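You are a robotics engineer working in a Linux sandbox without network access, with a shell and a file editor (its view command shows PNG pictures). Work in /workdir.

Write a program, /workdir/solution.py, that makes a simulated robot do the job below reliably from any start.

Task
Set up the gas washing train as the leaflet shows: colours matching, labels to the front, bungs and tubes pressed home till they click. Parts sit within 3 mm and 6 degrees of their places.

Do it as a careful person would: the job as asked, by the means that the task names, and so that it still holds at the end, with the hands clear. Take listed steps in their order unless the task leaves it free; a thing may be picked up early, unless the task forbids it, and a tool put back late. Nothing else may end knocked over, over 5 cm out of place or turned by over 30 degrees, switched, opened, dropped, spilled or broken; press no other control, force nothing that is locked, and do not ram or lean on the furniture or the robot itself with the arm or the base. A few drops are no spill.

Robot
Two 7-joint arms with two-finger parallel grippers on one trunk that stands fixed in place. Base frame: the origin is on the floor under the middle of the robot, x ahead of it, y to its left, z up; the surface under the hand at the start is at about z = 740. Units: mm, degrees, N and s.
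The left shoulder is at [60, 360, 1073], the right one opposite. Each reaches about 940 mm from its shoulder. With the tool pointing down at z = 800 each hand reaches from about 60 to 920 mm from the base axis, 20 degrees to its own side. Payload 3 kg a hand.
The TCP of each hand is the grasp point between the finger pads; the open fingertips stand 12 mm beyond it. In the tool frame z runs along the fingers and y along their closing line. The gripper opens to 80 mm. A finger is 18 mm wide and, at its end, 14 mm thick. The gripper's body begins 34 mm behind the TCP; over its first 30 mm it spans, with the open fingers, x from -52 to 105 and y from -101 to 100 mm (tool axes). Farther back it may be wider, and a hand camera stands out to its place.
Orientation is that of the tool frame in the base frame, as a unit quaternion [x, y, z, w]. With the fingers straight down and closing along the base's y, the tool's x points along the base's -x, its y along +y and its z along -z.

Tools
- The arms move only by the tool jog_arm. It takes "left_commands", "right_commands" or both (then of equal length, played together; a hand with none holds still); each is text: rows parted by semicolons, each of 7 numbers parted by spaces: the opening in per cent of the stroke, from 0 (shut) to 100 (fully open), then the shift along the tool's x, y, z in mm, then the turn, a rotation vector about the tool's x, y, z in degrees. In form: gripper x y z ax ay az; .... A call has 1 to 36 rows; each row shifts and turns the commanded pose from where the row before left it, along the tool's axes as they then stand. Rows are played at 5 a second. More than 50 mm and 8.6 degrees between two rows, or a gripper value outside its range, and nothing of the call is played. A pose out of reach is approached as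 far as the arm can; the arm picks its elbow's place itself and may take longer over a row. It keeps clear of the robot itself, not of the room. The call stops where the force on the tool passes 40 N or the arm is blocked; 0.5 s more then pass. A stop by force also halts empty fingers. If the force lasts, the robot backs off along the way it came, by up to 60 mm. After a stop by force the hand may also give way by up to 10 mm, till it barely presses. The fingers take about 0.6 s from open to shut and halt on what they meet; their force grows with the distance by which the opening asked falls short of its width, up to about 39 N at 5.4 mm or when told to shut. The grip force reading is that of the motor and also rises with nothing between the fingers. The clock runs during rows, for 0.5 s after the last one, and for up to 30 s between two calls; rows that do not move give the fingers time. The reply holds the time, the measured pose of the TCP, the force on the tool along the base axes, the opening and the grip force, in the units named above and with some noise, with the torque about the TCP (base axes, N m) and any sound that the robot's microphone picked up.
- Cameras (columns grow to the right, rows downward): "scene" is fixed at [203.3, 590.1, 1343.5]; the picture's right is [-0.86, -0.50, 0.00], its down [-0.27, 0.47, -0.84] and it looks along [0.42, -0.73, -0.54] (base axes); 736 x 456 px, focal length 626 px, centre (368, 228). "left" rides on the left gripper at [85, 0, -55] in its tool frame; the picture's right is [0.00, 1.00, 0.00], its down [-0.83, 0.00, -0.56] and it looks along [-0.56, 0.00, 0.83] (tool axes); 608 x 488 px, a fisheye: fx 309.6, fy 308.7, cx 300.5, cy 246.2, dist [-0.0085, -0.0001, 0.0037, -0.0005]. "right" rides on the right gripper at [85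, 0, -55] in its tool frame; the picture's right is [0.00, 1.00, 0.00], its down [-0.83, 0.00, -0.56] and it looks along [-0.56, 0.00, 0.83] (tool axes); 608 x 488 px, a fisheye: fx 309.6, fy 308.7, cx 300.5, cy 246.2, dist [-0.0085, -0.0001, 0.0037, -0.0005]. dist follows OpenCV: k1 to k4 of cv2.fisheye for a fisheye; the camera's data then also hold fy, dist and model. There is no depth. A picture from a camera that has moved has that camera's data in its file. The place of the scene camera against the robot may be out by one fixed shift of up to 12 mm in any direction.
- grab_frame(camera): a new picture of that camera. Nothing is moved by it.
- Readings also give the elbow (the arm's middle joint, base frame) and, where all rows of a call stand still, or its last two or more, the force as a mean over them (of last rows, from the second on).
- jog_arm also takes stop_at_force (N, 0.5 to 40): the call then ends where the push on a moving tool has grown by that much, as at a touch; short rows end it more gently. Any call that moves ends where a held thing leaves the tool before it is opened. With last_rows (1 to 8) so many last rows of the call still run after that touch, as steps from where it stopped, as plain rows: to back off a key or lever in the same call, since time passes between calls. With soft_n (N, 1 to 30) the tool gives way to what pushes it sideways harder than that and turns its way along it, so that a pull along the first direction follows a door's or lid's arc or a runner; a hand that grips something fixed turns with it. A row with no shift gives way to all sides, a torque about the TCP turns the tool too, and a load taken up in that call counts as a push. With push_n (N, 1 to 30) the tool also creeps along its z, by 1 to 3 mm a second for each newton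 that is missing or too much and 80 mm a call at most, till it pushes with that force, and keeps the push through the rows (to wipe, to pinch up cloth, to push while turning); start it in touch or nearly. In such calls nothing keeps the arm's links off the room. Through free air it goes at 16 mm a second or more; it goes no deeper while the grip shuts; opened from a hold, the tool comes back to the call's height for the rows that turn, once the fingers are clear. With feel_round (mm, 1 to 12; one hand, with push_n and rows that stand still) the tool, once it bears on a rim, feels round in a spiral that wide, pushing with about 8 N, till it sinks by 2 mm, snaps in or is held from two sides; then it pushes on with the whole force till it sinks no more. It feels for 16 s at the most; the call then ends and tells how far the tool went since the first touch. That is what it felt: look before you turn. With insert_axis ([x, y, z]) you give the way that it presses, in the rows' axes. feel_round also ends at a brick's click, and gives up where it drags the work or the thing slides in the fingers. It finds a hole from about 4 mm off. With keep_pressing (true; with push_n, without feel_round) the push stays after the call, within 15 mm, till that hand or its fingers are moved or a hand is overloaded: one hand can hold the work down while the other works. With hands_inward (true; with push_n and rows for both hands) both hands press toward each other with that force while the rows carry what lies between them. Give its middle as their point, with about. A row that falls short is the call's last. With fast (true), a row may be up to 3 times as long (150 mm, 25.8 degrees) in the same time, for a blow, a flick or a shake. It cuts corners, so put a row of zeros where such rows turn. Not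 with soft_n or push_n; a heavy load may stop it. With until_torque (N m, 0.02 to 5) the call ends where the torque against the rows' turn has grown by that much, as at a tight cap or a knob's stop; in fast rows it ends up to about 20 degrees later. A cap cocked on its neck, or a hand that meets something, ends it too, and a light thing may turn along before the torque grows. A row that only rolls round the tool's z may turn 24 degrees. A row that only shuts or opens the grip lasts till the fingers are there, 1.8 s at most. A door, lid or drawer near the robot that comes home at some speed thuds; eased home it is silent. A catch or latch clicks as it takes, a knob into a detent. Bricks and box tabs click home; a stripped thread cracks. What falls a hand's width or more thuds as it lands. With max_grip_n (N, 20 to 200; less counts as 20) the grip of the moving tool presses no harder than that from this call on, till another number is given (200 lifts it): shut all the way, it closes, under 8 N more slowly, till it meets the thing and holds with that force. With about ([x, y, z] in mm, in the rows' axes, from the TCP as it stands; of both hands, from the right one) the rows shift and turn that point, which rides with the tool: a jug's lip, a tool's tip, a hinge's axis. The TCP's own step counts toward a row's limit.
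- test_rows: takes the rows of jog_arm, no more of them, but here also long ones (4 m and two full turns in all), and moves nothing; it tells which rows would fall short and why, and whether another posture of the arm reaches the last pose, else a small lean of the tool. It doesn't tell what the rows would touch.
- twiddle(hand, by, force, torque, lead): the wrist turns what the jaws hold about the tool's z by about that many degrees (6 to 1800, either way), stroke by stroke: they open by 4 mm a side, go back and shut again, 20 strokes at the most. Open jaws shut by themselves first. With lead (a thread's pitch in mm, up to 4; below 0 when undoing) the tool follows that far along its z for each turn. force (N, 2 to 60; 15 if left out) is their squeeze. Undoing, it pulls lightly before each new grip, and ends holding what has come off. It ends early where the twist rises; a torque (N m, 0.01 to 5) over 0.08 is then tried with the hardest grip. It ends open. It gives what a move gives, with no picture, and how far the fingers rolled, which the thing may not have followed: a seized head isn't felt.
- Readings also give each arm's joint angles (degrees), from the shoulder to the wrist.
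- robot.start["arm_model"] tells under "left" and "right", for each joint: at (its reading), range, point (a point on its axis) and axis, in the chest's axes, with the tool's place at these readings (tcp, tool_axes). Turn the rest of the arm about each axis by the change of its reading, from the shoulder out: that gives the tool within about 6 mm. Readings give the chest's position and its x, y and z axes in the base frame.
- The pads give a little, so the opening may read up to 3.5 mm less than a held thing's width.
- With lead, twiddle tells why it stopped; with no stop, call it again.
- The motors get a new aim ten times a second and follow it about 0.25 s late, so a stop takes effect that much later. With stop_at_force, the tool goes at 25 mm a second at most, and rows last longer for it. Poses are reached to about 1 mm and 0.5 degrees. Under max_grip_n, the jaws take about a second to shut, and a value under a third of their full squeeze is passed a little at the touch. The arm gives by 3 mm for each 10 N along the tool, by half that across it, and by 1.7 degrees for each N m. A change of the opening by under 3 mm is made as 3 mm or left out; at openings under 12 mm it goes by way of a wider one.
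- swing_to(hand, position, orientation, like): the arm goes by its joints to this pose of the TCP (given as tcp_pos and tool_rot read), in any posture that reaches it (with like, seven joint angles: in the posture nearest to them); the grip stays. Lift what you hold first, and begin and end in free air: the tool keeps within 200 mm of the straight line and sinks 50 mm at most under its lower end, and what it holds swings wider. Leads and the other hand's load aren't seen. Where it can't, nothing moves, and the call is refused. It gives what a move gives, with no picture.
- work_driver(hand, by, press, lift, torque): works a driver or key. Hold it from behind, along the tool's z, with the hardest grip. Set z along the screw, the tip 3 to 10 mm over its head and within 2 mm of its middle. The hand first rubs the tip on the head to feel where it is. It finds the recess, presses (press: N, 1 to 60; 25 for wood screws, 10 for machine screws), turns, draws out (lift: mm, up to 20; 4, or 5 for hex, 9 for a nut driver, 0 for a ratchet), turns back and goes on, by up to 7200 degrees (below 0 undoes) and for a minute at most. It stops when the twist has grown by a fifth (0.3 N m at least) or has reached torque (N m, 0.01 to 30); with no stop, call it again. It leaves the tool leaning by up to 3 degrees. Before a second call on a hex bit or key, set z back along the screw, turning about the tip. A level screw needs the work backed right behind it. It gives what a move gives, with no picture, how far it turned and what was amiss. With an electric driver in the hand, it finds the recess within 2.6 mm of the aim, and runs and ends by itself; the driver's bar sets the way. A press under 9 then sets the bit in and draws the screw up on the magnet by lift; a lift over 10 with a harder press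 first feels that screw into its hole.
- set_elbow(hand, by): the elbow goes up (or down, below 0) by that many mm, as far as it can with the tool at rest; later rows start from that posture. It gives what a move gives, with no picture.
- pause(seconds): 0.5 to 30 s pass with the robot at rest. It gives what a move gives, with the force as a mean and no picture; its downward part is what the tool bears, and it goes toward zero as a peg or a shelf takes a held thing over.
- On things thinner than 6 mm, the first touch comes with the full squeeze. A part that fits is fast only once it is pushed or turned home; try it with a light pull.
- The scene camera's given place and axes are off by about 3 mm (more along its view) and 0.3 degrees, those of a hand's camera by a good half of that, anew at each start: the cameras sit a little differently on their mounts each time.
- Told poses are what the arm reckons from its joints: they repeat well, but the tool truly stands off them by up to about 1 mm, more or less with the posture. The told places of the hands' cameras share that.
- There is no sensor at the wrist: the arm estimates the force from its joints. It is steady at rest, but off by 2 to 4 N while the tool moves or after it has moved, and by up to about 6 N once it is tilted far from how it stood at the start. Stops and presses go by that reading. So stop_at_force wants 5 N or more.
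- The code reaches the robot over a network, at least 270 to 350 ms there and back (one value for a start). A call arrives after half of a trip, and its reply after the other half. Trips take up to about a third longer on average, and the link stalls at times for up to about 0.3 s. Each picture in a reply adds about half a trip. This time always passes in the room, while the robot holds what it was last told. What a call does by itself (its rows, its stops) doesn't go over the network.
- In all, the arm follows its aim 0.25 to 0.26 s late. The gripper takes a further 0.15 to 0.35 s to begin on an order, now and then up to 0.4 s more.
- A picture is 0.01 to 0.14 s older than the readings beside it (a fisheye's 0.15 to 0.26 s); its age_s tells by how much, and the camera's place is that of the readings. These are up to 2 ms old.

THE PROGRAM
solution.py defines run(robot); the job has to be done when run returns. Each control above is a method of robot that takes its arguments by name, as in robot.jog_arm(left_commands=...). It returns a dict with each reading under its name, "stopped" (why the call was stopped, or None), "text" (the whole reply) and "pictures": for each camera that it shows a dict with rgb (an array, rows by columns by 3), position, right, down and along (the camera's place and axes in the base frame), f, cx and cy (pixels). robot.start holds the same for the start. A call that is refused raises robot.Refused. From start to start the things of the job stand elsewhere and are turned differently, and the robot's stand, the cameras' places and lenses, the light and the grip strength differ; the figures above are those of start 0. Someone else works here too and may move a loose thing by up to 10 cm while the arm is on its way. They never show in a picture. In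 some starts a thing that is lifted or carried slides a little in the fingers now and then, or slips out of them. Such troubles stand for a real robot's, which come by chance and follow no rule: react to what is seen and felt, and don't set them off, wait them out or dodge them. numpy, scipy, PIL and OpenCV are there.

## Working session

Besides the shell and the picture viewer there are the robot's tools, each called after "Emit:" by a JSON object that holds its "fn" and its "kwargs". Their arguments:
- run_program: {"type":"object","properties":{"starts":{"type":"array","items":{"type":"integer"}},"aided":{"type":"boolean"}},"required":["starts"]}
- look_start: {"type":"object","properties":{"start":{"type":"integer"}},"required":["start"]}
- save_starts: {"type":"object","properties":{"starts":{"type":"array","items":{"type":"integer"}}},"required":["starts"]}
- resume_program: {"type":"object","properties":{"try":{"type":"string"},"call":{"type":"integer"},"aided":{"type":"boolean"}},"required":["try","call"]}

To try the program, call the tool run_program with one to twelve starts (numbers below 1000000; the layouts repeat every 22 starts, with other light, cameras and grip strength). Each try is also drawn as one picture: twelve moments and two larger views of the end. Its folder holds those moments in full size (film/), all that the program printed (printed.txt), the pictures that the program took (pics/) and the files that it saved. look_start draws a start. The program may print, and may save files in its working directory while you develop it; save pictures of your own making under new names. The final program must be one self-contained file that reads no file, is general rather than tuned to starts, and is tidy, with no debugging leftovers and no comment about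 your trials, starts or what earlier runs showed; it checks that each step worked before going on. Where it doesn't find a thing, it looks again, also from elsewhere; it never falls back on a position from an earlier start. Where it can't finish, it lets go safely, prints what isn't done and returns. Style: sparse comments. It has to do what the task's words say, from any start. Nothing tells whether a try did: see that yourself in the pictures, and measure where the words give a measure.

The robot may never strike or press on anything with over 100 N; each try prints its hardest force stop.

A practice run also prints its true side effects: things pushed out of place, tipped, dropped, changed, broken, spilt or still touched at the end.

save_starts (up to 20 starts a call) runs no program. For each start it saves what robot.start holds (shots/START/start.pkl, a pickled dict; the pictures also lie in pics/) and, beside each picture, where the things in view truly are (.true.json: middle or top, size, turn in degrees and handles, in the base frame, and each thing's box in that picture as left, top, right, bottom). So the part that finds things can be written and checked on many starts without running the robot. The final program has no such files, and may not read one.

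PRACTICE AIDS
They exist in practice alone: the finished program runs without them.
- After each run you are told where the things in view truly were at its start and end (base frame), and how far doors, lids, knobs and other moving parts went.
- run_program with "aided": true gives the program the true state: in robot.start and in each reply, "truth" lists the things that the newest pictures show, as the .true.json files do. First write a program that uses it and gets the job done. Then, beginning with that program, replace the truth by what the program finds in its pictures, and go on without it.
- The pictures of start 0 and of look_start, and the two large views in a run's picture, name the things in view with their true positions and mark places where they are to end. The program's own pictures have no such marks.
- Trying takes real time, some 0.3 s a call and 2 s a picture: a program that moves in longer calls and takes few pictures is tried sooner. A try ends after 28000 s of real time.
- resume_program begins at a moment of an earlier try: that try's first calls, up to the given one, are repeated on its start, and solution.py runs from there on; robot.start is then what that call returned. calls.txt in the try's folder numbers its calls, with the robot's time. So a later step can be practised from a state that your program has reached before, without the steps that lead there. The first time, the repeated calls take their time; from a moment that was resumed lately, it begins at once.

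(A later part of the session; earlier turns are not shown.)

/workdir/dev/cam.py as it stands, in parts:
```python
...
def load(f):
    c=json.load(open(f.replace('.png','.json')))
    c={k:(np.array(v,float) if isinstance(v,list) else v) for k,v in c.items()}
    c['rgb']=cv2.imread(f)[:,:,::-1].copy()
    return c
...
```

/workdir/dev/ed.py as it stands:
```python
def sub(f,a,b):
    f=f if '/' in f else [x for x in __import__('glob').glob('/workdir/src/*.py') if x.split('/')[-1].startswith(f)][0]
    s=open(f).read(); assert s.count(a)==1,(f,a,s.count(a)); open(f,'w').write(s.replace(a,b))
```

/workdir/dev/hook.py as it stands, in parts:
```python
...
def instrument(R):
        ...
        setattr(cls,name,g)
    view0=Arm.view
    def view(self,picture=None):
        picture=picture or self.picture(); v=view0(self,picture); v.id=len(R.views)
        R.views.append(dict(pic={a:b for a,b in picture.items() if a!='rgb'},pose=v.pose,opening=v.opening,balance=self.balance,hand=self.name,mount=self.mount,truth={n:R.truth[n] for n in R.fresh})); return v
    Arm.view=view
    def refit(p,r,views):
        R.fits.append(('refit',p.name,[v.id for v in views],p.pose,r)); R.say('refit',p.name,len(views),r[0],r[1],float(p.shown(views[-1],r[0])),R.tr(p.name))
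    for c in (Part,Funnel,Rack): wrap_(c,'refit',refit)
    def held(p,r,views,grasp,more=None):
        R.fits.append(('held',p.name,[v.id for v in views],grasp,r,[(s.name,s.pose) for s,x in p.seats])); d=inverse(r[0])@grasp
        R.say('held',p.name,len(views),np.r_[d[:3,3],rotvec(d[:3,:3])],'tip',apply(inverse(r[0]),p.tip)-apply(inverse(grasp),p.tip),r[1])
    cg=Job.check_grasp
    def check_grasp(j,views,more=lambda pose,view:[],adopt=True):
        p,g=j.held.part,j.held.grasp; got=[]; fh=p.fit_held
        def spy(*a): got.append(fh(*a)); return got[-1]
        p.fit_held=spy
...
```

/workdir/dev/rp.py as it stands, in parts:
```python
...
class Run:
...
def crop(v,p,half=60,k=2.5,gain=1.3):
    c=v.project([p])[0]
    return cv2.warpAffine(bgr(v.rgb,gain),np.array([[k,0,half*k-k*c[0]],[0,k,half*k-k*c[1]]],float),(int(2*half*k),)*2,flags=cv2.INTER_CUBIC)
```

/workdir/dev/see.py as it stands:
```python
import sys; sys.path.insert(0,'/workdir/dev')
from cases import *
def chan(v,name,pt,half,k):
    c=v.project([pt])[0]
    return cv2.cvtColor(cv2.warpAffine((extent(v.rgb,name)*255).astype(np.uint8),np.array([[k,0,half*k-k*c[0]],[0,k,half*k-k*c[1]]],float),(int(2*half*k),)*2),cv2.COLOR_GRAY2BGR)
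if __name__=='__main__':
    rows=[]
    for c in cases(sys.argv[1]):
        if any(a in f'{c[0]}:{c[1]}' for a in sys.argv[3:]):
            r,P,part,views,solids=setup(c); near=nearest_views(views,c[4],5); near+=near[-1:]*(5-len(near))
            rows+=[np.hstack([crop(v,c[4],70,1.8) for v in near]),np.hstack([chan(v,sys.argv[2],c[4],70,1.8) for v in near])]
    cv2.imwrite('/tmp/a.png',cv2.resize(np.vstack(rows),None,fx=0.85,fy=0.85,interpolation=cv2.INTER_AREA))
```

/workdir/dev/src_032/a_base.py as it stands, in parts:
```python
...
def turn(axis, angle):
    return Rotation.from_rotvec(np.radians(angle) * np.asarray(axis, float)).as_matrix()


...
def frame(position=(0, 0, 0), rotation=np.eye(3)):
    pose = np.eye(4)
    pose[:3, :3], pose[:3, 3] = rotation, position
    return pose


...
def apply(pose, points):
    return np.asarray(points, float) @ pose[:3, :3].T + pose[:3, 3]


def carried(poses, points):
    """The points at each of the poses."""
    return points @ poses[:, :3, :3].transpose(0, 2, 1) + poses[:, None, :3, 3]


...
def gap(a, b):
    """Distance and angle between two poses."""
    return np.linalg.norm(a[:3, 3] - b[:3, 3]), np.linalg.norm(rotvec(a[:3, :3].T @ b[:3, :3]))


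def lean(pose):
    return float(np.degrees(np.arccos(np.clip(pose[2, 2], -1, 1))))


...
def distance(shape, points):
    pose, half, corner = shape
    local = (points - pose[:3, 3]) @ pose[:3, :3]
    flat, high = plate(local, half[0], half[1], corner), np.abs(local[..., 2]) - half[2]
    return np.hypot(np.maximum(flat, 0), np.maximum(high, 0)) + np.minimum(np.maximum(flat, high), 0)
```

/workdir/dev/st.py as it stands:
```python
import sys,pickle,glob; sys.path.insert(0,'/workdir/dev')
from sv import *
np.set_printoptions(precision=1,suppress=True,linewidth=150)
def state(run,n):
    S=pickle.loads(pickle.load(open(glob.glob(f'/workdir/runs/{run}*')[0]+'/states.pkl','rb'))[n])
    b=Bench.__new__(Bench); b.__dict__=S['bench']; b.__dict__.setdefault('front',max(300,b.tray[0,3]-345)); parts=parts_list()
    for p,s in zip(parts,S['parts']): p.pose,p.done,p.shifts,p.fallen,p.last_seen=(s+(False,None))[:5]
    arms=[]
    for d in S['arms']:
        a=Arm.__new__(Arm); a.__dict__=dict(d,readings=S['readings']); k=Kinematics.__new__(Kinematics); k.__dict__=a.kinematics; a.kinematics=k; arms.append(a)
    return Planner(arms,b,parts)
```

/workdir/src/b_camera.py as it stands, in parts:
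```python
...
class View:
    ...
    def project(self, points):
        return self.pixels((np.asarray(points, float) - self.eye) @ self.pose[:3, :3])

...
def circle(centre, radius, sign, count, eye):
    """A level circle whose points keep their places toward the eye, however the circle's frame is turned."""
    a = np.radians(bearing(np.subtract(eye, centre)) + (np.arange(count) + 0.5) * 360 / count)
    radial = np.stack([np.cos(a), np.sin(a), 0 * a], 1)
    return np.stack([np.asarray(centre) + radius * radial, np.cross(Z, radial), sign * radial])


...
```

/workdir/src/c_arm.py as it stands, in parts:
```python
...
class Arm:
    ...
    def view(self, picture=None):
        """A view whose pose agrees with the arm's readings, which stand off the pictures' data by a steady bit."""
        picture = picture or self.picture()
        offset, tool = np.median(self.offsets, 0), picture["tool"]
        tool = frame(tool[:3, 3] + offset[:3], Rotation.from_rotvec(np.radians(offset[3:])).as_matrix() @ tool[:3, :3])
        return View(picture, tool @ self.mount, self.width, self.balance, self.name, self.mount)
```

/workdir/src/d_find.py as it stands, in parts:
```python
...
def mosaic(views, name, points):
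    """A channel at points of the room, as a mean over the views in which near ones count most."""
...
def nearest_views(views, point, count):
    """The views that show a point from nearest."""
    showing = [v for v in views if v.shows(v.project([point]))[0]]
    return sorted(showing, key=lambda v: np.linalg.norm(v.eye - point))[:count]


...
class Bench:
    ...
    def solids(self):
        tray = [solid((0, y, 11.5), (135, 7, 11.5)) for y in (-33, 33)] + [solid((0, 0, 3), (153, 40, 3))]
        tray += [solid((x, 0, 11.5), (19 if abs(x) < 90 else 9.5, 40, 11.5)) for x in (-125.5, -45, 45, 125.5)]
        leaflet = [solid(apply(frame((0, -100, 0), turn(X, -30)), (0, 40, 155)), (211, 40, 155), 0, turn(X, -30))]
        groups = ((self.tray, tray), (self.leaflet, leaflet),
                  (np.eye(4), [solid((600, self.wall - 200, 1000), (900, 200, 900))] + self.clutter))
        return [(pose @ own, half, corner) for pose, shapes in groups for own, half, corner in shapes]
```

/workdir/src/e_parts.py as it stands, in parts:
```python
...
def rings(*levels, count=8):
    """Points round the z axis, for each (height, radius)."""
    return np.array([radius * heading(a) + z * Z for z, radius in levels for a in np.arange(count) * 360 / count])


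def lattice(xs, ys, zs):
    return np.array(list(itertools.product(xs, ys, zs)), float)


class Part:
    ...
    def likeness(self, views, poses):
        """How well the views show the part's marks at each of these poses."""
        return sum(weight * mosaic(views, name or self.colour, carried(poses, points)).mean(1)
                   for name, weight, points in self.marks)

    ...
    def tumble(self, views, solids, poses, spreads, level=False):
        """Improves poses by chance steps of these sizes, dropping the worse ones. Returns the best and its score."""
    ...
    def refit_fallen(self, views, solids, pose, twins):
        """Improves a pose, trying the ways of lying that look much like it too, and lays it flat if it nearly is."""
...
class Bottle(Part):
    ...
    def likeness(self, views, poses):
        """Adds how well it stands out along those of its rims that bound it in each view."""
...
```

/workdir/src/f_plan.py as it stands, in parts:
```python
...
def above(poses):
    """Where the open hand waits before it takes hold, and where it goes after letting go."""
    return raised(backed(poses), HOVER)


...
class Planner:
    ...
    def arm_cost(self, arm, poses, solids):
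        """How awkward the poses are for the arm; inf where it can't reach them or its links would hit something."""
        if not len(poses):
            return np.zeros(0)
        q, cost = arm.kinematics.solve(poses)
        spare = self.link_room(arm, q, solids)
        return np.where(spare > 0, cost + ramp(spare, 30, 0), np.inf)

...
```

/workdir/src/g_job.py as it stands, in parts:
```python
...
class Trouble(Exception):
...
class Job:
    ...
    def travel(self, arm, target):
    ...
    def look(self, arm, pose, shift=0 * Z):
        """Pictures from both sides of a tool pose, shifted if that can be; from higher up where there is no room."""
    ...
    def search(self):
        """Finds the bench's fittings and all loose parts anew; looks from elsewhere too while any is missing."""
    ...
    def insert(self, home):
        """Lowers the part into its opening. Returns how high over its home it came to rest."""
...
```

```bash
cd /workdir && export OMP_NUM_THREADS=1 OPENBLAS_NUM_THREADS=1 && cat > dev/t75.py <<'EOF'
"""dark profile along lying bottles"""
import sys; sys.path.insert(0,'/workdir/dev')
from see import *
out=[]
for d in sorted(glob.glob('/workdir/runs/0[23]*')):
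    n=os.path.basename(d)
    if int(n[:3])<25 or not os.path.exists(d+'/rec.pkl'): continue
    r=Run(n); F=r.of('fallen','bottle')
    L=[l for l in open(d+'/log.txt') if ' likeliest ' in l and 'bottle' in l]
    for f in F:
        if len(f[2])!=2: continue
        sv=[list(map(int,re.search(r'\[(\d+), (\d+)\]',l).groups())) for l in L if f[1] in l]; sv=[s for s in sv if s[1]<f[2][0]][-1]
        out.append((n,f[1],f[2],sv,f[3],f[4]))
        print(len(out)-1,n,f[1][:3],f[2],sv,f[3][:3,3].round(),f'l{lean(f[3]):.0f} turn {gap(f[3],f[4])[1]:.0f} axis {np.degrees(np.arccos(np.clip(f[3][:3,2]@f[4][:3,2],-1,1))):.0f}')
pickle.dump(out,open('dev/cache/bot.pkl','wb'))
EOF
python3 dev/t75.py
```

```text
0 027_start93 yel [84, 85] [70, 83] [499.   0. 765.] l90 turn 3 axis 3
1 031_start91 blu [37, 38] [23, 36] [796. 122. 765.] l90 turn 1 axis 1
2 031_start91 blu [54, 55] [40, 53] [797. 123. 765.] l90 turn 3 axis 3
3 031_start91 blu [71, 72] [57, 70] [797. 124. 765.] l90 turn 5 axis 5
4 031_start91 blu [88, 89] [74, 87] [797. 123. 765.] l90 turn 1 axis 1
5 032_start93 yel [96, 97] [82, 95] [517.  48. 765.] l90 turn 179 axis 179
6 032_start93 yel [113, 114] [99, 112] [518.  48. 765.] l90 turn 1 axis 1
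7 032_start97 red [50, 51] [36, 49] [ 902. -422.  765.] l90 turn 178 axis 177
8 032_start97 red [67, 68] [53, 66] [549. -84. 765.] l90 turn 172 axis 172
9 032_start97 red [84, 85] [70, 83] [549. -84. 765.] l90 turn 12 axis 10
10 032_start97 red [101, 102] [87, 100] [550. -83. 765.] l90 turn 0 axis 0
11 032_start98 yel [99, 100] [85, 98] [769.  23. 765.] l90 turn 3 axis 3
12 032_start98 yel [116, 117] [102, 115] [686.  15. 765.] l90 turn 5 axis 5
13 032_start98 yel [133, 134] [119, 132] [ 748. -331.  765.] l90 turn 1 axis 1
14 032_start98 yel [150, 151] [136, 149] [429. 172. 765.] l90 turn 2 axis 2
15 033_start158 yel [65, 66] [51, 64] [725. 291. 765.] l90 turn 178 axis 178
16 033_start158 yel [82, 83] [68, 81] [726. 291. 765.] l90 turn 0 axis 0
17 033_start158 yel [99, 100] [85, 98] [769. 309. 765.] l90 turn 2 axis 2
18 033_start158 yel [116, 117] [102, 115] [430. -83. 765.] l90 turn 179 axis 179
19 033_start158 yel [133, 134] [119, 132] [431.  -8. 824.] l180 turn 172 axis 171
20 033_start158 yel [150, 151] [136, 149] [431.  -8. 824.] l180 turn 84 axis 0
```

```bash
cd /workdir && export OMP_NUM_THREADS=1 OPENBLAS_NUM_THREADS=1 && cat > dev/t76.py <<'EOF'
import sys; sys.path.insert(0,'/workdir/dev')
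from see import *
out=pickle.load(open('dev/cache/bot.pkl','rb')); ims=[]
def mark(v,pose,half,k):
    c=apply(pose,42*Z); im=crop(v,c,half,k); c0=v.project([c])[0]
    for p in v.project(apply(pose,rings((84,21),count=10))): cv2.circle(im,tuple(((p-c0+half)*k).astype(int)),1,(255,0,255),-1)
    return im
for i,(n,name,close,sv,a,b) in enumerate(out):
    if i in (2,3,4,6,9,10,16,19,20): continue
    r=Run(n); v=r.view(close[1]); near=nearest_views([r.view(j) for j in range(sv[0],sv[1]+1)],apply(a,42*Z),2)
    im=np.hstack([mark(v,a,100,1.0),mark(near[0],a,66.7,1.5)]); cv2.putText(im,str(i),(4,16),0,0.6,(0,255,255),2); ims.append(im)
cv2.imwrite('/tmp/a.png',np.vstack([np.hstack(ims[k:k+3]) for k in range(0,12,3)]))
EOF
python3 dev/t76.py
```

```text
(no output)
```

View /tmp/a.png

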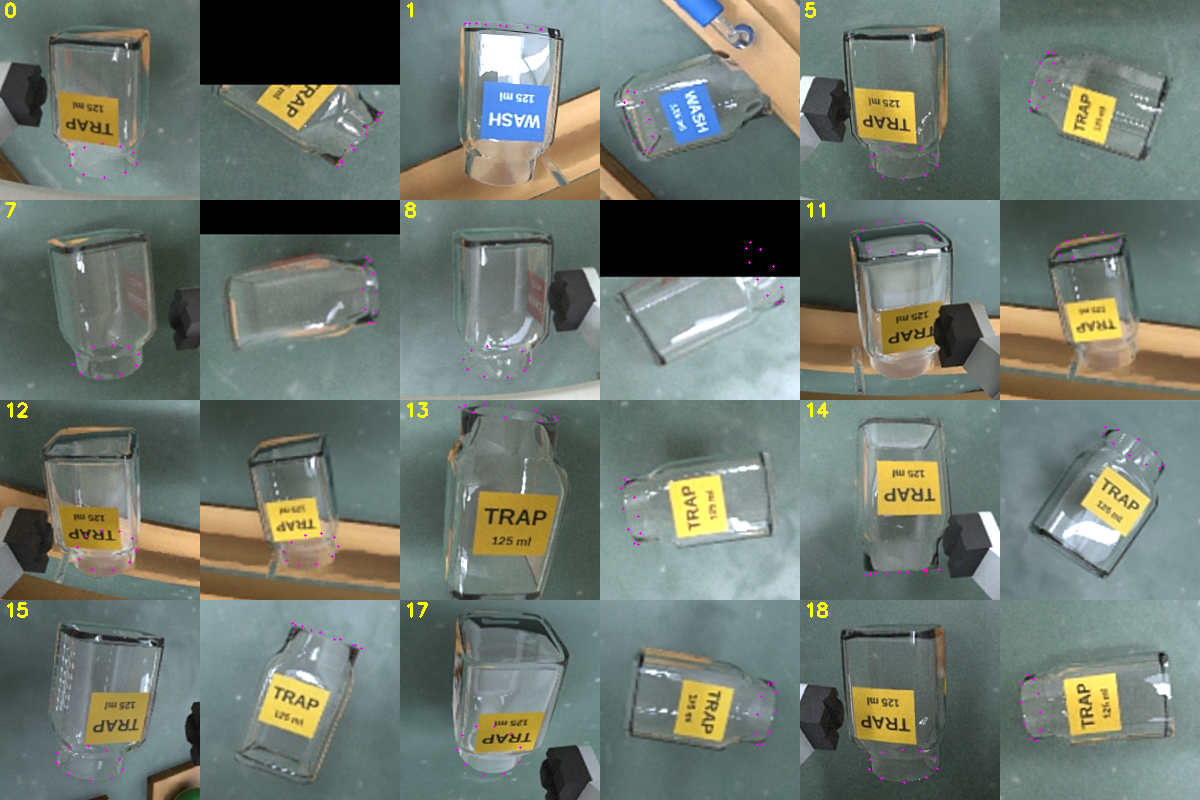

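```bash
cd /workdir && export OMP_NUM_THREADS=1 OPENBLAS_NUM_THREADS=1 && cat > dev/t77.py <<'EOF'
import sys; sys.path.insert(0,'/workdir/dev')
from see import *
np.set_printoptions(precision=2,suppress=True,linewidth=200)
out=pickle.load(open('dev/cache/bot.pkl','rb')); T={}
def flip(p,a): return a@frame(p.anchor,turn(Y,180))@frame(-p.anchor)
def best_face(p,vs,a):
    fits=[p.tumble(vs,[],np.array([a@frame(rotation=turn(Z,f))]*2),(3,2,1.2,0.8,0.5),level=True) for f in range(0,360,90)]
    return max(fits,key=lambda f:f[1])
for i,(n,name,close,sv,a,b) in enumerate(out[:19]):
    if i in (2,3,4): continue
    r=Run(n); p=r.parts[name]; cl=[r.view(j) for j in close]; near=nearest_views([r.view(j) for j in range(sv[0],sv[1]+1)],apply(a,42*Z),5)
    if i in (1,11): a=flip(p,a)
    for tag,vs in (('sv',near),('cl',cl)):
        t,st=best_face(p,vs,a); f,sf=best_face(p,vs,flip(p,a)); T[i,tag]=(t,f)
        line=f'{i:2d} {tag} {st:.2f} {st-sf:+.2f}'
        for q in (t,f):
            top=max(range(0,360,90),key=lambda k:(q@frame(rotation=turn(Z,k)))[2,0]); qq=q@frame(rotation=turn(Z,top))
            prof=[mosaic(vs,'dark',apply(qq,lattice((24,),range(-18,19,6),(z,)))).mean() for z in (-2,0,2,4,6,8)]
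            txt=[mosaic(vs,p.colour,apply(q,lattice(range(-10,11,2),(-25.2,),(z-1.5,z,z+1.5)))).mean() for z in (37,47,49)]
            line+=f' | {np.array(prof)} m{mosaic(vs,"dark",apply(q,rings((81,19),count=12))).mean():.2f} {np.array(txt)}'
        print(line.replace('0.','.'),flush=True)
pickle.dump(T,open('dev/cache/botT.pkl','wb'))
EOF
python3 dev/t77.py
```

```text
 0 sv 1.32 +.29 | [.17 .23 .35 .25 .05 .05] m.30 [.84 .67 .74] | [.03 .07 .11 .08 .08 .07] m.40 [.68 .84 .82]
 0 cl 1.30 -.01 | [.11 .12 .93 .55 .19 .12] m.02 [.81 .65 .69] | [. . . . . .] m.38 [.79 .93 .88]
 1 sv 1.20 +.08 | [.04 .07 .28 .32 .06 .03] m.13 [.85 .59 .64] | [.02 .07 .13 .13 .16 .16] m.34 [.63 .91 .84]
 1 cl 1.60 +.06 | [.   .15 .31 .28 .03 .  ] m.11 [.86 .44 .7 ] | [.   .   .01 .04 .05 .06] m.67 [.43 .85 .66]
 5 sv 1.18 +.19 | [.04 .11 .3  .46 .1  .05] m.34 [.9  .77 .82] | [.18 .19 .12 .08 .07 .07] m.32 [.79 .91 .89]
 5 cl 1.32 +.09 | [.2  .31 .56 .33 .02 .04] m.05 [.97 .85 .92] | [.   .01 .02 .   .01 .  ] m.42 [.9  1.   .97]
 6 sv 1.21 +.17 | [.05 .15 .33 .36 .06 .04] m.37 [.91 .78 .84] | [.19 .2  .12 .09 .07 .07] m.34 [.78 .91 .89]
 6 cl 1.27 -.01 | [.21 .28 .78 .15 .02 .  ] m.02 [.98 .83 .93] | [.   .   .02 .04 .02 .01] m.48 [.96 1.   .99]
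 7 sv .82 +.42 | [.15 .12 .1  .11 .23 .04] m.53 [.1  .08 .08] | [.18 .08 .07 .07 .11 .09] m.04 [.08 .04 .03]
 7 cl .63 -.03 | [.   .15 .93 .28 .01 .  ] m.03 [.02 .   .01] | [.   .01 .   .01 .   .01] m.42 [. . .]
 8 sv 1.09 +.47 | [.02 .06 .24 .44 .11 .07] m.47 [.41 .26 .38] | [.22 .13 .11 .11 .14 .1 ] m.34 [.32 .41 .34]
 8 cl .60 -.04 | [.18 .02 .02 .   .01 .01] m.09 [.22 .15 .16] | [. . . . . .] m.45 [.12 .23 .2 ]
 9 sv 1.08 +.49 | [.03 .07 .24 .43 .12 .09] m.47 [.4  .26 .38] | [.23 .13 .1  .07 .1  .11] m.30 [.32 .39 .33]
 9 cl .57 -.07 | [.31 .02 .   .01 .01 .01] m.08 [.18 .11 .12] | [. . . . . .] m.37 [.02 .05 .04]
10 sv 1.08 +.47 | [.03 .06 .29 .44 .11 .07] m.45 [.41 .24 .33] | [.24 .14 .13 .09 .1  .11] m.33 [.24 .37 .33]
10 cl .87 -.03 | [.18 .94 .28 .11 .08 .09] m.06 [.79 .45 .64] | [. . . . . .] m.36 [.45 .78 .66]
11 sv 1.05 +.03 | [.08 .11 .39 .27 .1  .07] m.19 [.97 .87 .88] | [.16 .21 .2  .16 .13 .12] m.31 [.87 .98 .97]
11 cl 1.39 -.00 | [.44 .12 .03 .03 .01 .01] m.20 [1.   .96 .99] | [.   .   .01 .02 .02 .01] m.61 [.93 .99 .99]
12 sv 1.05 +.01 | [.08 .18 .33 .21 .09 .07] m.18 [.97 .87 .88] | [.12 .14 .15 .11 .09 .07] m.36 [.87 .97 .96]
12 cl 1.35 -.08 | [.61 .15 .01 .02 .01 .02] m.20 [1.   .87 .94] | [.   .   .   .01 .02 .03] m.53 [.86 .99 .98]
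13 sv 1.27 +.16 | [.05 .06 .08 .15 .07 .02] m.13 [.95 .83 .9 ] | [.05 .05 .05 .05 .06 .06] m.29 [.86 .96 .94]
13 cl 1.60 +.63 | [.   .01 .05 .43 .49 .38] m.36 [.86 .74 .67] | [.13 .22 .24 .3  .14 .02] m.02 [.68 .91 .86]
14 sv 1.24 +.21 | [.06 .21 .49 .41 .07 .02] m.22 [.93 .74 .82] | [.   .01 .03 .06 .1  .11] m.46 [.78 .96 .92]
14 cl 1.44 +.24 | [.   .08 .31 .42 .21 .01] m.25 [.93 .67 .82] | [.   .   .02 .13 .   .  ] m.15 [.72 .95 .85]
15 sv 1.20 +.27 | [.07 .11 .27 .28 .14 .04] m.35 [.73 .59 .6 ] | [.05 .13 .22 .22 .17 .1 ] m.39 [.59 .72 .76]
15 cl 1.33 -.00 | [.18 .72 .49 .21 .02 .05] m.06 [.87 .55 .76] | [.06 .   .   .   .   .  ] m.53 [.7  .93 .83]
16 sv 1.19 +.25 | [.07 .17 .27 .3  .13 .04] m.36 [.73 .58 .59] | [.04 .12 .21 .22 .17 .11] m.39 [.58 .73 .78]
16 cl 1.67 +.54 | [.   .   .23 .23 .   .  ] m.45 [.99 .62 .73] | [.02 .2  .1  .06 .09 .13] m.03 [.51 .97 .96]
17 sv 1.24 +.19 | [.06 .06 .21 .14 .02 .02] m.08 [.92 .9  .89] | [.   .   .   .01 .02 .02] m.39 [.9  .92 .95]
17 cl 1.43 +.16 | [.05 .17 .02 .03 .01 .01] m.09 [1.   .97 .99] | [.   .   .   .02 .04 .04] m.24 [.99 1.   1.  ]
18 sv 1.36 +.39 | [.03 .1  .29 .45 .18 .04] m.43 [.79 .69 .71] | [.22 .19 .11 .12 .14 .14] m.30 [.72 .78 .8 ]
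18 cl 1.27 -.15 | [.1  .49 .59 .03 .02 .02] m.05 [.99 .88 .98] | [.   .01 .   .   .   .  ] m.56 [.86 .99 .94]
```

```bash
cd /workdir && export OMP_NUM_THREADS=1 OPENBLAS_NUM_THREADS=1 && PYTHONPATH=dev python3 - <<'EOF'
from ed import sub
sub('e','''             ("dark", 0.3, rings((81, 19), count=12))]
''','''             ("", 0.5, lattice(range(-9, 10, 3), (-25,), (37, 39))),  # the bolder line of print is the upper one
             ("", -0.5, lattice(range(-9, 10, 3), (-25,), (46, 48))), ("dark", 0.2, rings((81, 19), count=12))]
    foot = np.array([lattice((23.5,), range(-16, 17, 8), (2.5,)) @ turn(Z, a).T for a in range(0, 360, 90)])
''')
sub('e','''        """Adds how well it stands out along those of its rims that bound it in each view."""''',
'''        """Adds how well it stands out along its bounding rims, and how dark the upper edges of its thick foot are."""''')
sub('e','''        return 0.7 * total / weight + super().likeness(views, poses)
''','''        dark = mosaic(views, "dark", carried(poses, self.foot.reshape(-1, 3))).reshape(len(poses), 4, -1).mean(2)
        up = np.maximum(poses[:, 2, :3] @ (np.array([X, Y, -X, -Y]) - Z).T - 0.3, 0)
        edges = (up * (dark - 0.1)).sum(1) / np.maximum(up.sum(1), 0.7)
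        return 0.7 * total / weight + 0.45 * edges + super().likeness(views, poses)
''')
EOF
cat > dev/t78.py <<'EOF'
import sys; sys.path.insert(0,'/workdir/dev')
from see import *
out=pickle.load(open('dev/cache/bot.pkl','rb')); T=pickle.load(open('dev/cache/botT.pkl','rb'))
for i,(n,name,close,sv,a,b) in enumerate(out):
    if i in (2,3,4): continue
    r=Run(n); p=r.parts[name]; cl=[r.view(j) for j in close]; near=nearest_views([r.view(j) for j in range(sv[0],sv[1]+1)],apply(a,42*Z),5)
    t=T[i,'sv'][0] if i<19 else a; line=f'{i:2d}'
    for tag,vs in (('sv',near),('cl',cl)):
        fits=[p.refit_fallen(vs,[],t,[tw]) for tw in p.twins]; good=[f for f in fits if f[0][:3,2]@t[:3,2]>0.8]; bad=[f for f in fits if f[0][:3,2]@t[:3,2]<=0.8]
        g=max(good,key=lambda f:f[1]); line+=f' | {tag} {g[1]:.2f} flip {g[1]-max(f[1] for f in bad):+.2f} d{np.linalg.norm(apply(g[0],p.anchor)-apply(t,p.anchor)):.1f} a{gap(g[0],t)[1]:.0f}'
    print(line,flush=True)
EOF
(python3 dev/cases.py bottle > /tmp/a.txt 2>&1 &); python3 dev/t78.py; sleep 20; cat /tmp/a.txt
```

```text
 0 | sv 1.57 flip +0.63 d0.2 a0 | cl 1.82 flip +0.44 d1.7 a3
 1 | sv 1.72 flip +0.55 d4.5 a6 | cl 2.19 flip +0.91 d1.5 a3
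 5 | sv 1.38 flip +0.46 d0.8 a3 | cl 1.70 flip +0.43 d0.9 a2
 6 | sv 1.44 flip +0.50 d0.0 a0 | cl 1.68 flip +0.36 d0.9 a2
 7 | sv 0.81 flip +0.33 d2.7 a0 | cl 1.02 flip +0.38 d2.7 a1
 8 | sv 1.29 flip +0.48 d0.7 a1 | cl 1.05 flip +0.27 d0.9 a0
 9 | sv 1.27 flip +0.49 d0.6 a0 | cl 1.02 flip +0.23 d2.4 a0
10 | sv 1.31 flip +0.46 d0.7 a0 | cl 1.47 flip +0.61 d0.5 a0
11 | sv 1.33 flip +0.32 d0.2 a0 | cl 1.71 flip +0.43 d5.2 a7
12 | sv 1.32 flip +0.32 d0.5 a0 | cl 1.86 flip +0.59 d4.6 a7
13 | sv 1.35 flip +0.30 d0.1 a0 | cl 1.84 flip +0.68 d0.6 a0
14 | sv 1.58 flip +0.67 d0.4 a0 | cl 1.81 flip +0.63 d0.3 a3
15 | sv 1.33 flip +0.41 d0.5 a0 | cl 1.85 flip +0.71 d1.2 a2
16 | sv 1.33 flip +0.43 d0.7 a1 | cl 1.99 flip +0.63 d0.3 a0
17 | sv 1.33 flip +0.32 d0.4 a1 | cl 1.46 flip +0.18 d1.2 a2
18 | sv 1.51 flip +0.56 d0.6 a0 | cl 1.65 flip +0.27 d1.4 a2
19 | sv 0.63 flip +0.25 d2.7 a0 | cl 0.76 flip +0.21 d3.0 a178
20 | sv 0.62 flip +0.22 d2.9 a1 | cl 0.72 flip +0.28 d2.8 a177
027_start91 115 blu [748 136 767] y-110 l88 -> err 2 b-21 l90 s1.77 24s
027_start93 290 yel [524  34 765] y-40 l90 -> err 1 b52 l90 s1.61 14s
031_start91 115 blu [758 140 769] y-114 l85 -> err 1 b-23 l85 s1.72 27s
031_start93 188 yel [573 -96 765] y-91 l90 -> err 2 b-180 l90 s0.87 62s
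032_start100 90 red [684 243 765] y-5 l90 -> err 2 b-94 l90 s0.72 71s
032_start93 308 yel [502  10 765] y160 l90 -> err 2 b-109 l90 s1.46 42s
```

```bash
cd /workdir && export OMP_NUM_THREADS=1 OPENBLAS_NUM_THREADS=1 && PYTHONPATH=dev python3 - <<'EOF'
from ed import sub
sub('f','''    @staticmethod
    def link_room(''','''    def in_sight(self, part, eyes):
        """From which of these points nothing hides the part's middle."""
        middle = apply(part.pose, part.anchor)
        lines = middle + np.linspace(0.08, 1, 50)[:, None, None] * (np.asarray(eyes) - middle)
        return np.min([distance(shape, lines) for shape in self.solids(None, part)], (0, 1)) > 1

    @staticmethod
    def link_room(''')
sub('g','''    def look(self, arm, pose, shift=0 * Z):''','''    def look(self, arm, pose, part=None, shift=0 * Z):''')
sub('g','''            free &= np.isfinite(self.planner.arm_cost(arm, poses, solids))
            self.travel(arm, poses[free.argmax()] if free.any() else pose)
''','''            free &= np.isfinite(self.planner.arm_cost(arm, poses, solids))
            clear = self.planner.in_sight(part, (poses @ arm.mount)[:, :3, 3]) if part else 0
            self.travel(arm, poses[np.argmax(free * (1 + clear))] if free.any() else pose)
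''')
sub('g','self.look(arm, above(part.pose @ grasp), inward)','self.look(arm, above(part.pose @ grasp), part, inward)')
sub('g','''        """Measures where the part is from close by. Returns whether it is turned about as was thought."""
        before = part.pose
        if part.fallen:
            twins = [np.eye(3)] if len(views) > 2 else part.twins
            pose, score''','''        """Measures where the part is from close by. Returns whether it is turned about as was thought.

        If it doesn't show from close by, but a new search finds it in the same place, that search holds."""
        before, twins = part.pose, part.twins if len(views) == 2 else [np.eye(3)]
        views = list(itertools.compress(views, self.planner.in_sight(part, [view.eye for view in views])))
        if not views:
            return True
        if part.fallen:
            pose, score''')
sub('g','''        if not there or np.linalg.norm(apply(pose, part.anchor) - apply(before, part.anchor)) > shift:
            raise Trouble(f"the {part.name} isn't where it was")
''','''        place = apply(before, part.anchor)
        if not there or np.linalg.norm(apply(pose, part.anchor) - place) > shift:
            if any(np.linalg.norm(place - other) < 3 for other in part.missed):
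                return True
            part.missed.append(place)
            raise Trouble(f"the {part.name} isn't where it was")
''')
sub('e','self.fallen, self.failures = False, []','self.fallen, self.failures, self.missed = False, [], []')
sub('e','''    rods, round, rolls, lift, tip, firm = (), False, False, 30, (0, 0, 0), 0
''','''    rods, twins, round, rolls, lift, tip, firm = (), (), False, False, 30, (0, 0, 0), 0
''')
sub('g','for _ in range(10):\n                move = not part.done','for _ in range(12):\n                move = not part.done')
EOF
./build; cat > dev/t79.py <<'EOF'
"""how often the close views count as hidden"""
import sys; sys.path.insert(0,'/workdir/dev')
from see import *
for d in sorted(glob.glob('/workdir/runs/03[03]*')):
    n=os.path.basename(d); r=Run(n); S=sorted(pickle.load(open(d+'/states.pkl','rb'))); line=n; tot=0
    for f in r.fits:
        if f[0] not in('refit','fallen') or 'rack' in f[1]: continue
        n0=r.V[f[2][-1]]['pic']['n']; P=state(n,max(s for s in S if s<n0)); p=[q for q in P.parts if q.name==f[1]][0]; p.pose=f[3]
        s=P.in_sight(p,[r.V[i]['pose'][:3,3] for i in f[2]]); tot+=1
        if not s.all() and len(line)<200: line+=f' | {n0} {f[1][:9]} {s*1}'
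    print(line,tot,flush=True)
EOF
python3 dev/t79.py; cat /tmp/a.txt | tail -n +7
```

```text
2330 solution.py
030_start143 30
030_start144 24
030_start145 20
030_start146 22
030_start147 24
030_start149 26
030_start150 22
030_start151 24
033_start152 | 420 thistle f [1 0] | 464 thistle f [1 0] | 506 thistle f [1 0] | 548 thistle f [1 0] | 592 thistle f [1 0] | 636 thistle f [1 0] | 680 thistle f [1 0] | 724 thistle f [1 0] | 767 thistle f [1 0] 35
033_start153 18
033_start154 18
033_start155 20
033_start156 38
033_start157 16
033_start158 27
033_start159 | 44 thistle f [1 1 0] 20
032_start95 93 red [682  13 782] y-88 l180 -> err 1 b89 l180 s0.64 77s
```

```bash
cd /workdir && sed -i 's/for c in (Part,Funnel,Rack): wrap_/for c in (Part,Funnel,Rack,Link): wrap_/' dev/hook.py; for i in $(seq 57); do pgrep -f cases.py >/dev/null || break; sleep 10; done; tail -n +7 /tmp/a.txt
```

```text
032_start95 93 red [682  13 782] y-88 l180 -> err 1 b89 l180 s0.64 77s
032_start96 115 red [852  37 765] y20 l90 -> NONE 65s
032_start97 154 red [ 859 -416  765] y-143 l90 -> err 2 b171 l90 s0.70 58s
032_start97 214 red [528 -47 765] y120 l90 -> err 0 b120 l90 s1.16 13s
032_start98 325 yel [728  19 769] y-84 l85 -> err 5 b6 l90 s1.33 17s
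032_start98 427 yel [ 790 -331  765] y-91 l90 -> err 0 b-1 l90 s1.35 13s
032_start98 492 yel [393 192 765] y60 l90 -> err 1 b152 l90 s1.58 11s
032_start99 94 red [585 -91 785] y-90 l66 -> err 1 b-91 l68 s1.20 23s
032_start99 242 blu [451  67 765] y-97 l90 -> err 209 b-89 l74 s0.90 64s
```

```bash
cd /workdir && ./build dev/hook.py && cp -r src dev/src_034
```

```text
2437 solution.py
```

Emit:
{"fn": "run_program", "kwargs": {"starts": [174,160,161,162,163,164,165,166]}}

```text
start 174: the program ran to its end; ended at 1166 s after 554 calls; force stops 0; side effects: none; picture: runs/034_start174/film.png
truly, at the start (base frame, mm): generator bottle middle [546.0, 5.0, 782.0], turned -78.0 degrees; wash bottle middle [767.0, 367.0, 782.0], turned -82.0 degrees; trap bottle middle [876.0, 212.0, 782.0], turned 19.0 degrees; red bung middle [625.0, 308.0, 753.0], turned -176.0 degrees; blue bung middle [695.0, -268.0, 753.0], turned 148.0 degrees; yellow bung middle [667.0, -176.0, 753.0], turned -113.0 degrees; blue link tube middle [785.0, 125.0, 805.0], turned -90.0 degrees; yellow link tube middle [785.0, -44.0, 805.0], turned -90.0 degrees; thistle funnel middle [753.0, -29.0, 752.0], turned 39.0 degrees; drying tube middle [785.0, 205.0, 848.0], turned -90.0 degrees; sodium ball middle [649.0, 500.0, 763.0], turned -90.0 degrees; chloride ball middle [711.0, 500.0, 772.0], turned -90.0 degrees; chloride ball middle [649.0, 560.0, 772.0], turned -90.0 degrees; sodium ball middle [711.0, 560.0, 763.0], turned -90.0 degrees; peg board middle [680.0, 560.0, 751.0], turned -90.0 degrees; tubing rack middle [785.0, 60.0, 783.0], turned -90.0 degrees
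truly, at the end (base frame, mm): generator bottle middle [635.0, 151.0, 788.0], turned -90.0 degrees; wash bottle middle [635.0, 61.0, 788.0], turned -90.0 degrees; trap bottle middle [636.0, -29.0, 788.0], turned -90.0 degrees; red bung middle [635.0, 151.0, 831.0], turned -90.0 degrees; blue bung middle [635.0, 61.0, 831.0], turned -91.0 degrees; yellow bung middle [636.0, -29.0, 831.0], turned -89.0 degrees; blue link tube middle [635.0, 100.0, 823.0], turned -90.0 degrees; yellow link tube middle [635.0, 10.0, 823.0], turned -90.0 degrees; thistle funnel middle [635.0, 151.0, 844.0], turned -14.0 degrees; drying tube middle [636.0, -40.0, 866.0], turned -90.0 degrees; sodium ball middle [649.0, 500.0, 763.0], turned -90.0 degrees; chloride ball middle [649.0, 560.0, 772.0], turned -90.0 degrees
the thistle funnel isn't where it was: looking again.
the fingers missed the red bung: looking again.

start 160: the program ran to its end; ended at 921 s after 452 calls; force stops 0; side effects: none; picture: runs/034_start160/film.png
truly, at the start (base frame, mm): generator bottle middle [521.0, -24.0, 782.0], turned -44.0 degrees; wash bottle middle [813.0, 269.0, 782.0], turned 31.0 degrees; trap bottle middle [583.0, 321.0, 782.0], turned -3.0 degrees; red bung middle [677.0, 242.0, 753.0], turned -37.0 degrees; blue bung middle [586.0, -264.0, 753.0], turned 65.0 degrees; yellow bung middle [596.0, -138.0, 753.0], turned -112.0 degrees; blue link tube middle [845.0, 105.0, 805.0], turned -101.0 degrees; yellow link tube middle [814.0, -61.0, 805.0], turned -101.0 degrees; thistle funnel middle [690.0, 142.0, 764.0], turned 32.0 degrees; drying tube middle [860.0, 184.0, 848.0], turned -101.0 degrees; sodium ball middle [649.0, 500.0, 763.0], turned -90.0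 degrees; chloride ball middle [711.0, 500.0, 772.0], turned -90.0 degrees; tubing rack middle [833.0, 42.0, 783.0], turned -101.0 degrees; chloride ball middle [649.0, 560.0, 772.0], turned -90.0 degrees; thumb nut middle [810.0, 496.0, 755.0], turned 90.0 degrees; sodium ball middle [711.0, 560.0, 763.0], turned -90.0 degrees
truly, at the end (base frame, mm): generator bottle middle [636.0, 150.0, 788.0], turned -90.0 degrees; wash bottle middle [635.0, 60.0, 788.0], turned -90.0 degrees; trap bottle middle [635.0, -30.0, 788.0], turned -91.0 degrees; red bung middle [636.0, 150.0, 831.0], turned -90.0 degrees; blue bung middle [635.0, 60.0, 831.0], turned -90.0 degrees; yellow bung middle [635.0, -30.0, 831.0], turned -90.0 degrees; blue link tube middle [635.0, 100.0, 823.0], turned -90.0 degrees; yellow link tube middle [635.0, 10.0, 823.0], turned -90.0 degrees; thistle funnel middle [636.0, 150.0, 844.0], turned -105.0 degrees; drying tube middle [636.0, -41.0, 866.0], turned 60.0 degrees; sodium ball middle [649.0, 500.0, 763.0], turned -90.0 degrees; chloride ball middle [649.0, 560.0, 772.0], turned -90.0 degrees

start 161: the program ran to its end; ended at 892 s after 408 calls; force stops 0; side effects: none; picture: runs/034_start161/film.png
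truly, at the start (base frame, mm): generator bottle middle [540.0, -425.0, 782.0], turned 148.0 degrees; wash bottle middle [770.0, 235.0, 782.0], turned -173.0 degrees; trap bottle middle [633.0, 323.0, 782.0], turned 151.0 degrees; red bung middle [562.0, 219.0, 753.0], turned 72.0 degrees; blue bung middle [609.0, -273.0, 753.0], turned 40.0 degrees; yellow bung middle [515.0, -148.0, 753.0], turned 35.0 degrees; blue link tube middle [735.0, 75.0, 805.0], turned -90.0 degrees; yellow link tube middle [735.0, -94.0, 805.0], turned -90.0 degrees; thistle funnel middle [744.0, -238.0, 749.0], turned 168.0 degrees; drying tube middle [735.0, 155.0, 848.0], turned -90.0 degrees; tubing rack middle [735.0, 10.0, 783.0], turned -90.0 degrees; sodium ball middle [599.0, 450.0, 763.0], turned -90.0 degrees; chloride ball middle [661.0, 450.0, 772.0], turned -90.0 degrees; chloride ball middle [599.0, 510.0, 772.0], turned -90.0 degrees
truly, at the end (base frame, mm): generator bottle middle [585.0, 101.0, 788.0], turned -90.0 degrees; wash bottle middle [585.0, 11.0, 788.0], turned -91.0 degrees; trap bottle middle [586.0, -80.0, 788.0], turned -90.0 degrees; red bung middle [585.0, 101.0, 831.0], turned -90.0 degrees; blue bung middle [585.0, 11.0, 831.0], turned -91.0 degrees; yellow bung middle [586.0, -80.0, 831.0], turned -91.0 degrees; blue link tube middle [585.0, 50.0, 823.0], turned -90.0 degrees; yellow link tube middle [585.0, -40.0, 823.0], turned -90.0 degrees; thistle funnel middle [585.0, 101.0, 844.0], turned -14.0 degrees; drying tube middle [585.0, -91.0, 866.0], turned -90.0 degrees; sodium ball middle [599.0, 450.0, 763.0], turned -90.0 degrees; chloride ball middle [599.0, 510.0, 772.0], turned -90.0 degrees; chloride ball middle [661.0, 450.0, 772.0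], turned -90.0 degrees; peg board middle [630.0, 510.0, 751.0], turned -90.0 degrees; sodium ball middle [599.0, 570.0, 763.0], turned -90.0 degrees; sodium ball middle [661.0, 510.0, 763.0], turned -90.0 degrees

start 162: the program ran to its end; ended at 1404 s after 648 calls; force stops 0; side effects: none; picture: runs/034_start162/film.png
truly, at the start (base frame, mm): generator bottle middle [820.0, 3.0, 782.0], turned 136.0 degrees; wash bottle middle [824.0, 278.0, 782.0], turned 148.0 degrees; trap bottle middle [436.0, 230.0, 782.0], turned 70.0 degrees; red bung middle [633.0, 181.0, 753.0], turned 100.0 degrees; blue bung middle [569.0, -187.0, 753.0], turned 25.0 degrees; yellow bung middle [686.0, -206.0, 753.0], turned -150.0 degrees; blue link tube middle [735.0, 75.0, 805.0], turned -90.0 degrees; yellow link tube middle [735.0, -94.0, 805.0], turned -90.0 degrees; thistle funnel middle [661.0, -37.0, 749.0], turned -8.0 degrees; drying tube middle [735.0, 155.0, 848.0], turned -90.0 degrees; tubing rack middle [735.0, 10.0, 783.0], turned -90.0 degrees; sodium ball middle [599.0, 450.0, 763.0], turned -90.0 degrees; chloride ball middle [661.0, 450.0, 772.0], turned -90.0 degrees; chloride ball middle [599.0, 510.0, 772.0], turned -90.0 degrees
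truly, at the end (base frame, mm): generator bottle middle [585.0, 100.0, 788.0], turned -90.0 degrees; wash bottle middle [586.0, 10.0, 788.0], turned -90.0 degrees; trap bottle middle [585.0, -80.0, 788.0], turned -91.0 degrees; red bung middle [585.0, 100.0, 831.0], turned -90.0 degrees; blue bung middle [586.0, 10.0, 831.0], turned -90.0 degrees; yellow bung middle [585.0, -80.0, 831.0], turned -90.0 degrees; blue link tube middle [585.0, 50.0, 823.0], turned -89.0 degrees; yellow link tube middle [586.0, -40.0, 823.0], turned -91.0 degrees; thistle funnel middle [585.0, 100.0, 844.0], turned -10.0 degrees; drying tube middle [585.0, -91.0, 866.0], turned -120.0 degrees; sodium ball middle [599.0, 450.0, 763.0], turned -90.0 degrees; chloride ball middle [599.0, 510.0, 772.0], turned -90.0 degrees; chloride ball middle [661.0, 450.0, 772.0], turned -90.0 degrees; peg board middle [630.0, 510.0, 751.0], turned -90.0 degrees; sodium ball middle [599.0, 570.0, 763.0], turned -90.0 degrees; sodium ball middle [661.0, 510.0, 763.0], turned -90.0 degrees
the red bung slipped out: looking again.
the red bung isn't where it was: looking again.

start 163: the program ran to its end; ended at 1166 s after 544 calls; force stops 0; side effects: none; picture: runs/034_start163/film.png
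truly, at the start (base frame, mm): generator bottle middle [764.0, -318.0, 782.0], turned -149.0 degrees; wash bottle middle [561.0, 413.0, 782.0], turned 54.0 degrees; trap bottle middle [609.0, 179.0, 782.0], turned 17.0 degrees; red bung middle [774.0, 229.0, 753.0], turned -104.0 degrees; blue bung middle [631.0, -265.0, 753.0], turned -168.0 degrees; yellow bung middle [718.0, -122.0, 753.0], turned 85.0 degrees; blue link tube middle [885.0, 165.0, 805.0], turned -95.0 degrees; yellow link tube middle [869.0, -3.0, 805.0], turned -95.0 degrees; thistle funnel middle [778.0, 100.0, 749.0], turned -13.0 degrees; drying tube middle [893.0, 245.0, 848.0], turned -95.0 degrees; tubing rack middle [879.0, 101.0, 783.0], turned -95.0 degrees; sodium ball middle [699.0, 500.0, 763.0], turned -90.0 degrees
truly, at the end (base frame, mm): generator bottle middle [685.0, 150.0, 788.0], turned -90.0 degrees; wash bottle middle [685.0, 60.0, 788.0], turned -90.0 degrees; trap bottle middle [685.0, -30.0, 788.0], turned -91.0 degrees; red bung middle [685.0, 150.0, 831.0], turned -91.0 degrees; blue bung middle [685.0, 60.0, 831.0], turned -89.0 degrees; yellow bung middle [685.0, -30.0, 831.0], turned -91.0 degrees; blue link tube middle [685.0, 100.0, 823.0], turned -90.0 degrees; yellow link tube middle [686.0, 10.0, 823.0], turned -90.0 degrees; thistle funnel middle [685.0, 150.0, 844.0], turned 46.0 degrees; drying tube middle [685.0, -41.0, 866.0], turned -149.0 degrees
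the blue bottle slipped out: looking again.
the blue bung isn't where it was: looking again.

start 164: the program ran to its end; ended at 823 s after 397 calls; force stops 0; side effects: none; picture: runs/034_start164/film.png
truly, at the start (base frame, mm): generator bottle middle [762.0, -320.0, 782.0], turned 74.0 degrees; wash bottle middle [737.0, 243.0, 782.0], turned -130.0 degrees; trap bottle middle [649.0, 301.0, 782.0], turned -71.0 degrees; red bung middle [632.0, 209.0, 753.0], turned -40.0 degrees; blue bung middle [601.0, -287.0, 753.0], turned -38.0 degrees; yellow bung middle [567.0, -190.0, 753.0], turned -78.0 degrees; blue link tube middle [786.0, 34.0, 805.0], turned -99.0 degrees; yellow link tube middle [761.0, -133.0, 805.0], turned -99.0 degrees; thistle funnel middle [660.0, -38.0, 749.0], turned 158.0 degrees; drying tube middle [798.0, 114.0, 848.0], turned -99.0 degrees; sodium ball middle [599.0, 450.0, 763.0], turned -90.0 degrees; chloride ball middle [661.0, 450.0, 772.0], turned -90.0 degrees; chloride ball middle [599.0, 510.0, 772.0], turned -90.0 degrees; sodium ball middle [661.0, 510.0, 763.0], turned -90.0 degrees; peg board middle [630.0, 510.0, 751.0], turned -90.0 degrees; thumb nut middle [760.0, 446.0, 755.0], turned 90.0 degrees
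truly, at the end (base frame, mm): generator bottle middle [586.0, 101.0, 788.0], turned -90.0 degrees; wash bottle middle [586.0, 11.0, 788.0], turned -90.0 degrees; trap bottle middle [586.0, -80.0, 788.0], turned -90.0 degrees; red bung middle [586.0, 101.0, 831.0], turned -89.0 degrees; blue bung middle [586.0, 11.0, 831.0], turned -90.0 degrees; yellow bung middle [586.0, -80.0, 831.0], turned -90.0 degrees; blue link tube middle [586.0, 50.0, 823.0], turned -90.0 degrees; yellow link tube middle [585.0, -40.0, 823.0], turned -90.0 degrees; thistle funnel middle [586.0, 101.0, 844.0], turned -37.0 degrees; drying tube middle [586.0, -91.0, 866.0], turned 30.0 degrees; sodium ball middle [599.0, 450.0, 763.0], turned -90.0 degrees; chloride ball middle [599.0, 510.0, 772.0], turned -90.0 degrees; chloride ball middle [661.0, 450.0, 772.0], turned -90.0 degrees; peg board middle [630.0, 510.0, 751.0], turned -90.0 degrees; sodium ball middle [599.0, 570.0, 763.0], turned -90.0 degrees; sodium ball middle [661.0, 510.0, 763.0], turned -90.0 degrees

start 165: the program ran to its end; ended at 1127 s after 521 calls; force stops 0; side effects: none; picture: runs/034_start165/film.png
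truly, at the start (base frame, mm): generator bottle middle [480.0, -98.0, 782.0], turned 25.0 degrees; wash bottle middle [513.0, 38.0, 782.0], turned -140.0 degrees; trap bottle middle [667.0, -62.0, 782.0], turned 3.0 degrees; red bung middle [726.0, 231.0, 753.0], turned -75.0 degrees; blue bung middle [683.0, -242.0, 753.0], turned 46.0 degrees; yellow bung middle [593.0, -215.0, 753.0], turned -119.0 degrees; blue link tube middle [756.0, 59.0, 805.0], turned -89.0 degrees; yellow link tube middle [759.0, -109.0, 805.0], turned -89.0 degrees; thistle funnel middle [672.0, 110.0, 749.0], turned -42.0 degrees; drying tube middle [755.0, 140.0, 848.0], turned -89.0 degrees; sodium ball middle [599.0, 450.0, 763.0], turned -90.0 degrees; chloride ball middle [661.0, 450.0, 772.0], turned -90.0 degrees; chloride ball middle [599.0, 510.0, 772.0], turned -90.0 degrees; tubing rack middle [757.0, -5.0, 783.0], turned -89.0 degrees; sodium ball middle [661.0, 510.0, 763.0], turned -90.0 degrees; thumb nut middle [760.0, 446.0, 755.0], turned 90.0 degrees
truly, at the end (base frame, mm): generator bottle middle [586.0, 101.0, 788.0], turned -90.0 degrees; wash bottle middle [586.0, 11.0, 788.0], turned -90.0 degrees; trap bottle middle [586.0, -80.0, 788.0], turned -90.0 degrees; red bung middle [586.0, 101.0, 831.0], turned -90.0 degrees; blue bung middle [586.0, 11.0, 831.0], turned -90.0 degrees; yellow bung middle [586.0, -80.0, 831.0], turned -90.0 degrees; blue link tube middle [586.0, 50.0, 823.0], turned -90.0 degrees; yellow link tube middle [586.0, -40.0, 823.0], turned -90.0 degrees; thistle funnel middle [586.0, 101.0, 844.0], turned -15.0 degrees; drying tube middle [586.0, -91.0, 866.0], turned -120.0 degrees; sodium ball middle [599.0, 450.0, 763.0], turned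 -90.0 degrees; chloride ball middle [599.0, 510.0, 772.0], turned -90.0 degrees; chloride ball middle [661.0, 450.0, 772.0], turned -90.0 degrees; peg board middle [630.0, 510.0, 751.0], turned -90.0 degrees; sodium ball middle [599.0, 570.0, 763.0], turned -90.0 degrees; sodium ball middle [661.0, 510.0, 763.0], turned -90.0 degrees
the yellow bottle slipped out: looking again.
the blue bung isn't where it was: looking again.

start 166: the program ran to its end; ended at 930 s after 433 calls; force stops 0; side effects: none; picture: runs/034_start166/film.png
truly, at the start (base frame, mm): generator bottle middle [575.0, -290.0, 782.0], turned -107.0 degrees; wash bottle middle [438.0, 206.0, 782.0], turned 82.0 degrees; trap bottle middle [496.0, 32.0, 782.0], turned 52.0 degrees; red bung middle [626.0, 234.0, 753.0], turned -85.0 degrees; blue bung middle [730.0, -306.0, 753.0], turned 35.0 degrees; yellow bung middle [596.0, -203.0, 753.0], turned -156.0 degrees; blue link tube middle [768.0, 96.0, 805.0], turned -100.0 degrees; yellow link tube middle [737.0, -71.0, 805.0], turned -100.0 degrees; thistle funnel middle [724.0, 210.0, 749.0], turned -9.0 degrees; drying tube middle [782.0, 175.0, 848.0], turned -100.0 degrees; tubing rack middle [756.0, 32.0, 783.0], turned -100.0 degrees
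truly, at the end (base frame, mm): generator bottle middle [585.0, 101.0, 788.0], turned -90.0 degrees; wash bottle middle [586.0, 11.0, 788.0], turned -90.0 degrees; trap bottle middle [586.0, -80.0, 788.0], turned -90.0 degrees; red bung middle [585.0, 101.0, 831.0], turned -90.0 degrees; blue bung middle [586.0, 11.0, 831.0], turned -89.0 degrees; yellow bung middle [586.0, -80.0, 831.0], turned -91.0 degrees; blue link tube middle [585.0, 50.0, 823.0], turned -89.0 degrees; yellow link tube middle [586.0, -40.0, 823.0], turned -90.0 degrees; thistle funnel middle [585.0, 101.0, 844.0], turned -45.0 degrees; drying tube middle [586.0, -91.0, 866.0], turned 150.0 degrees; sodium ball middle [599.0, 450.0, 763.0], turned -90.0 degrees; chloride ball middle [599.0, 510.0, 772.0], turned -90.0 degrees; chloride ball middle [661.0, 450.0, 772.0], turned -90.0 degrees; peg board middle [630.0, 510.0, 751.0], turned -90.0 degrees; sodium ball middle [599.0, 570.0, 763.0], turned -90.0 degrees; sodium ball middle [661.0, 510.0, 763.0], turned -90.0 degrees
```

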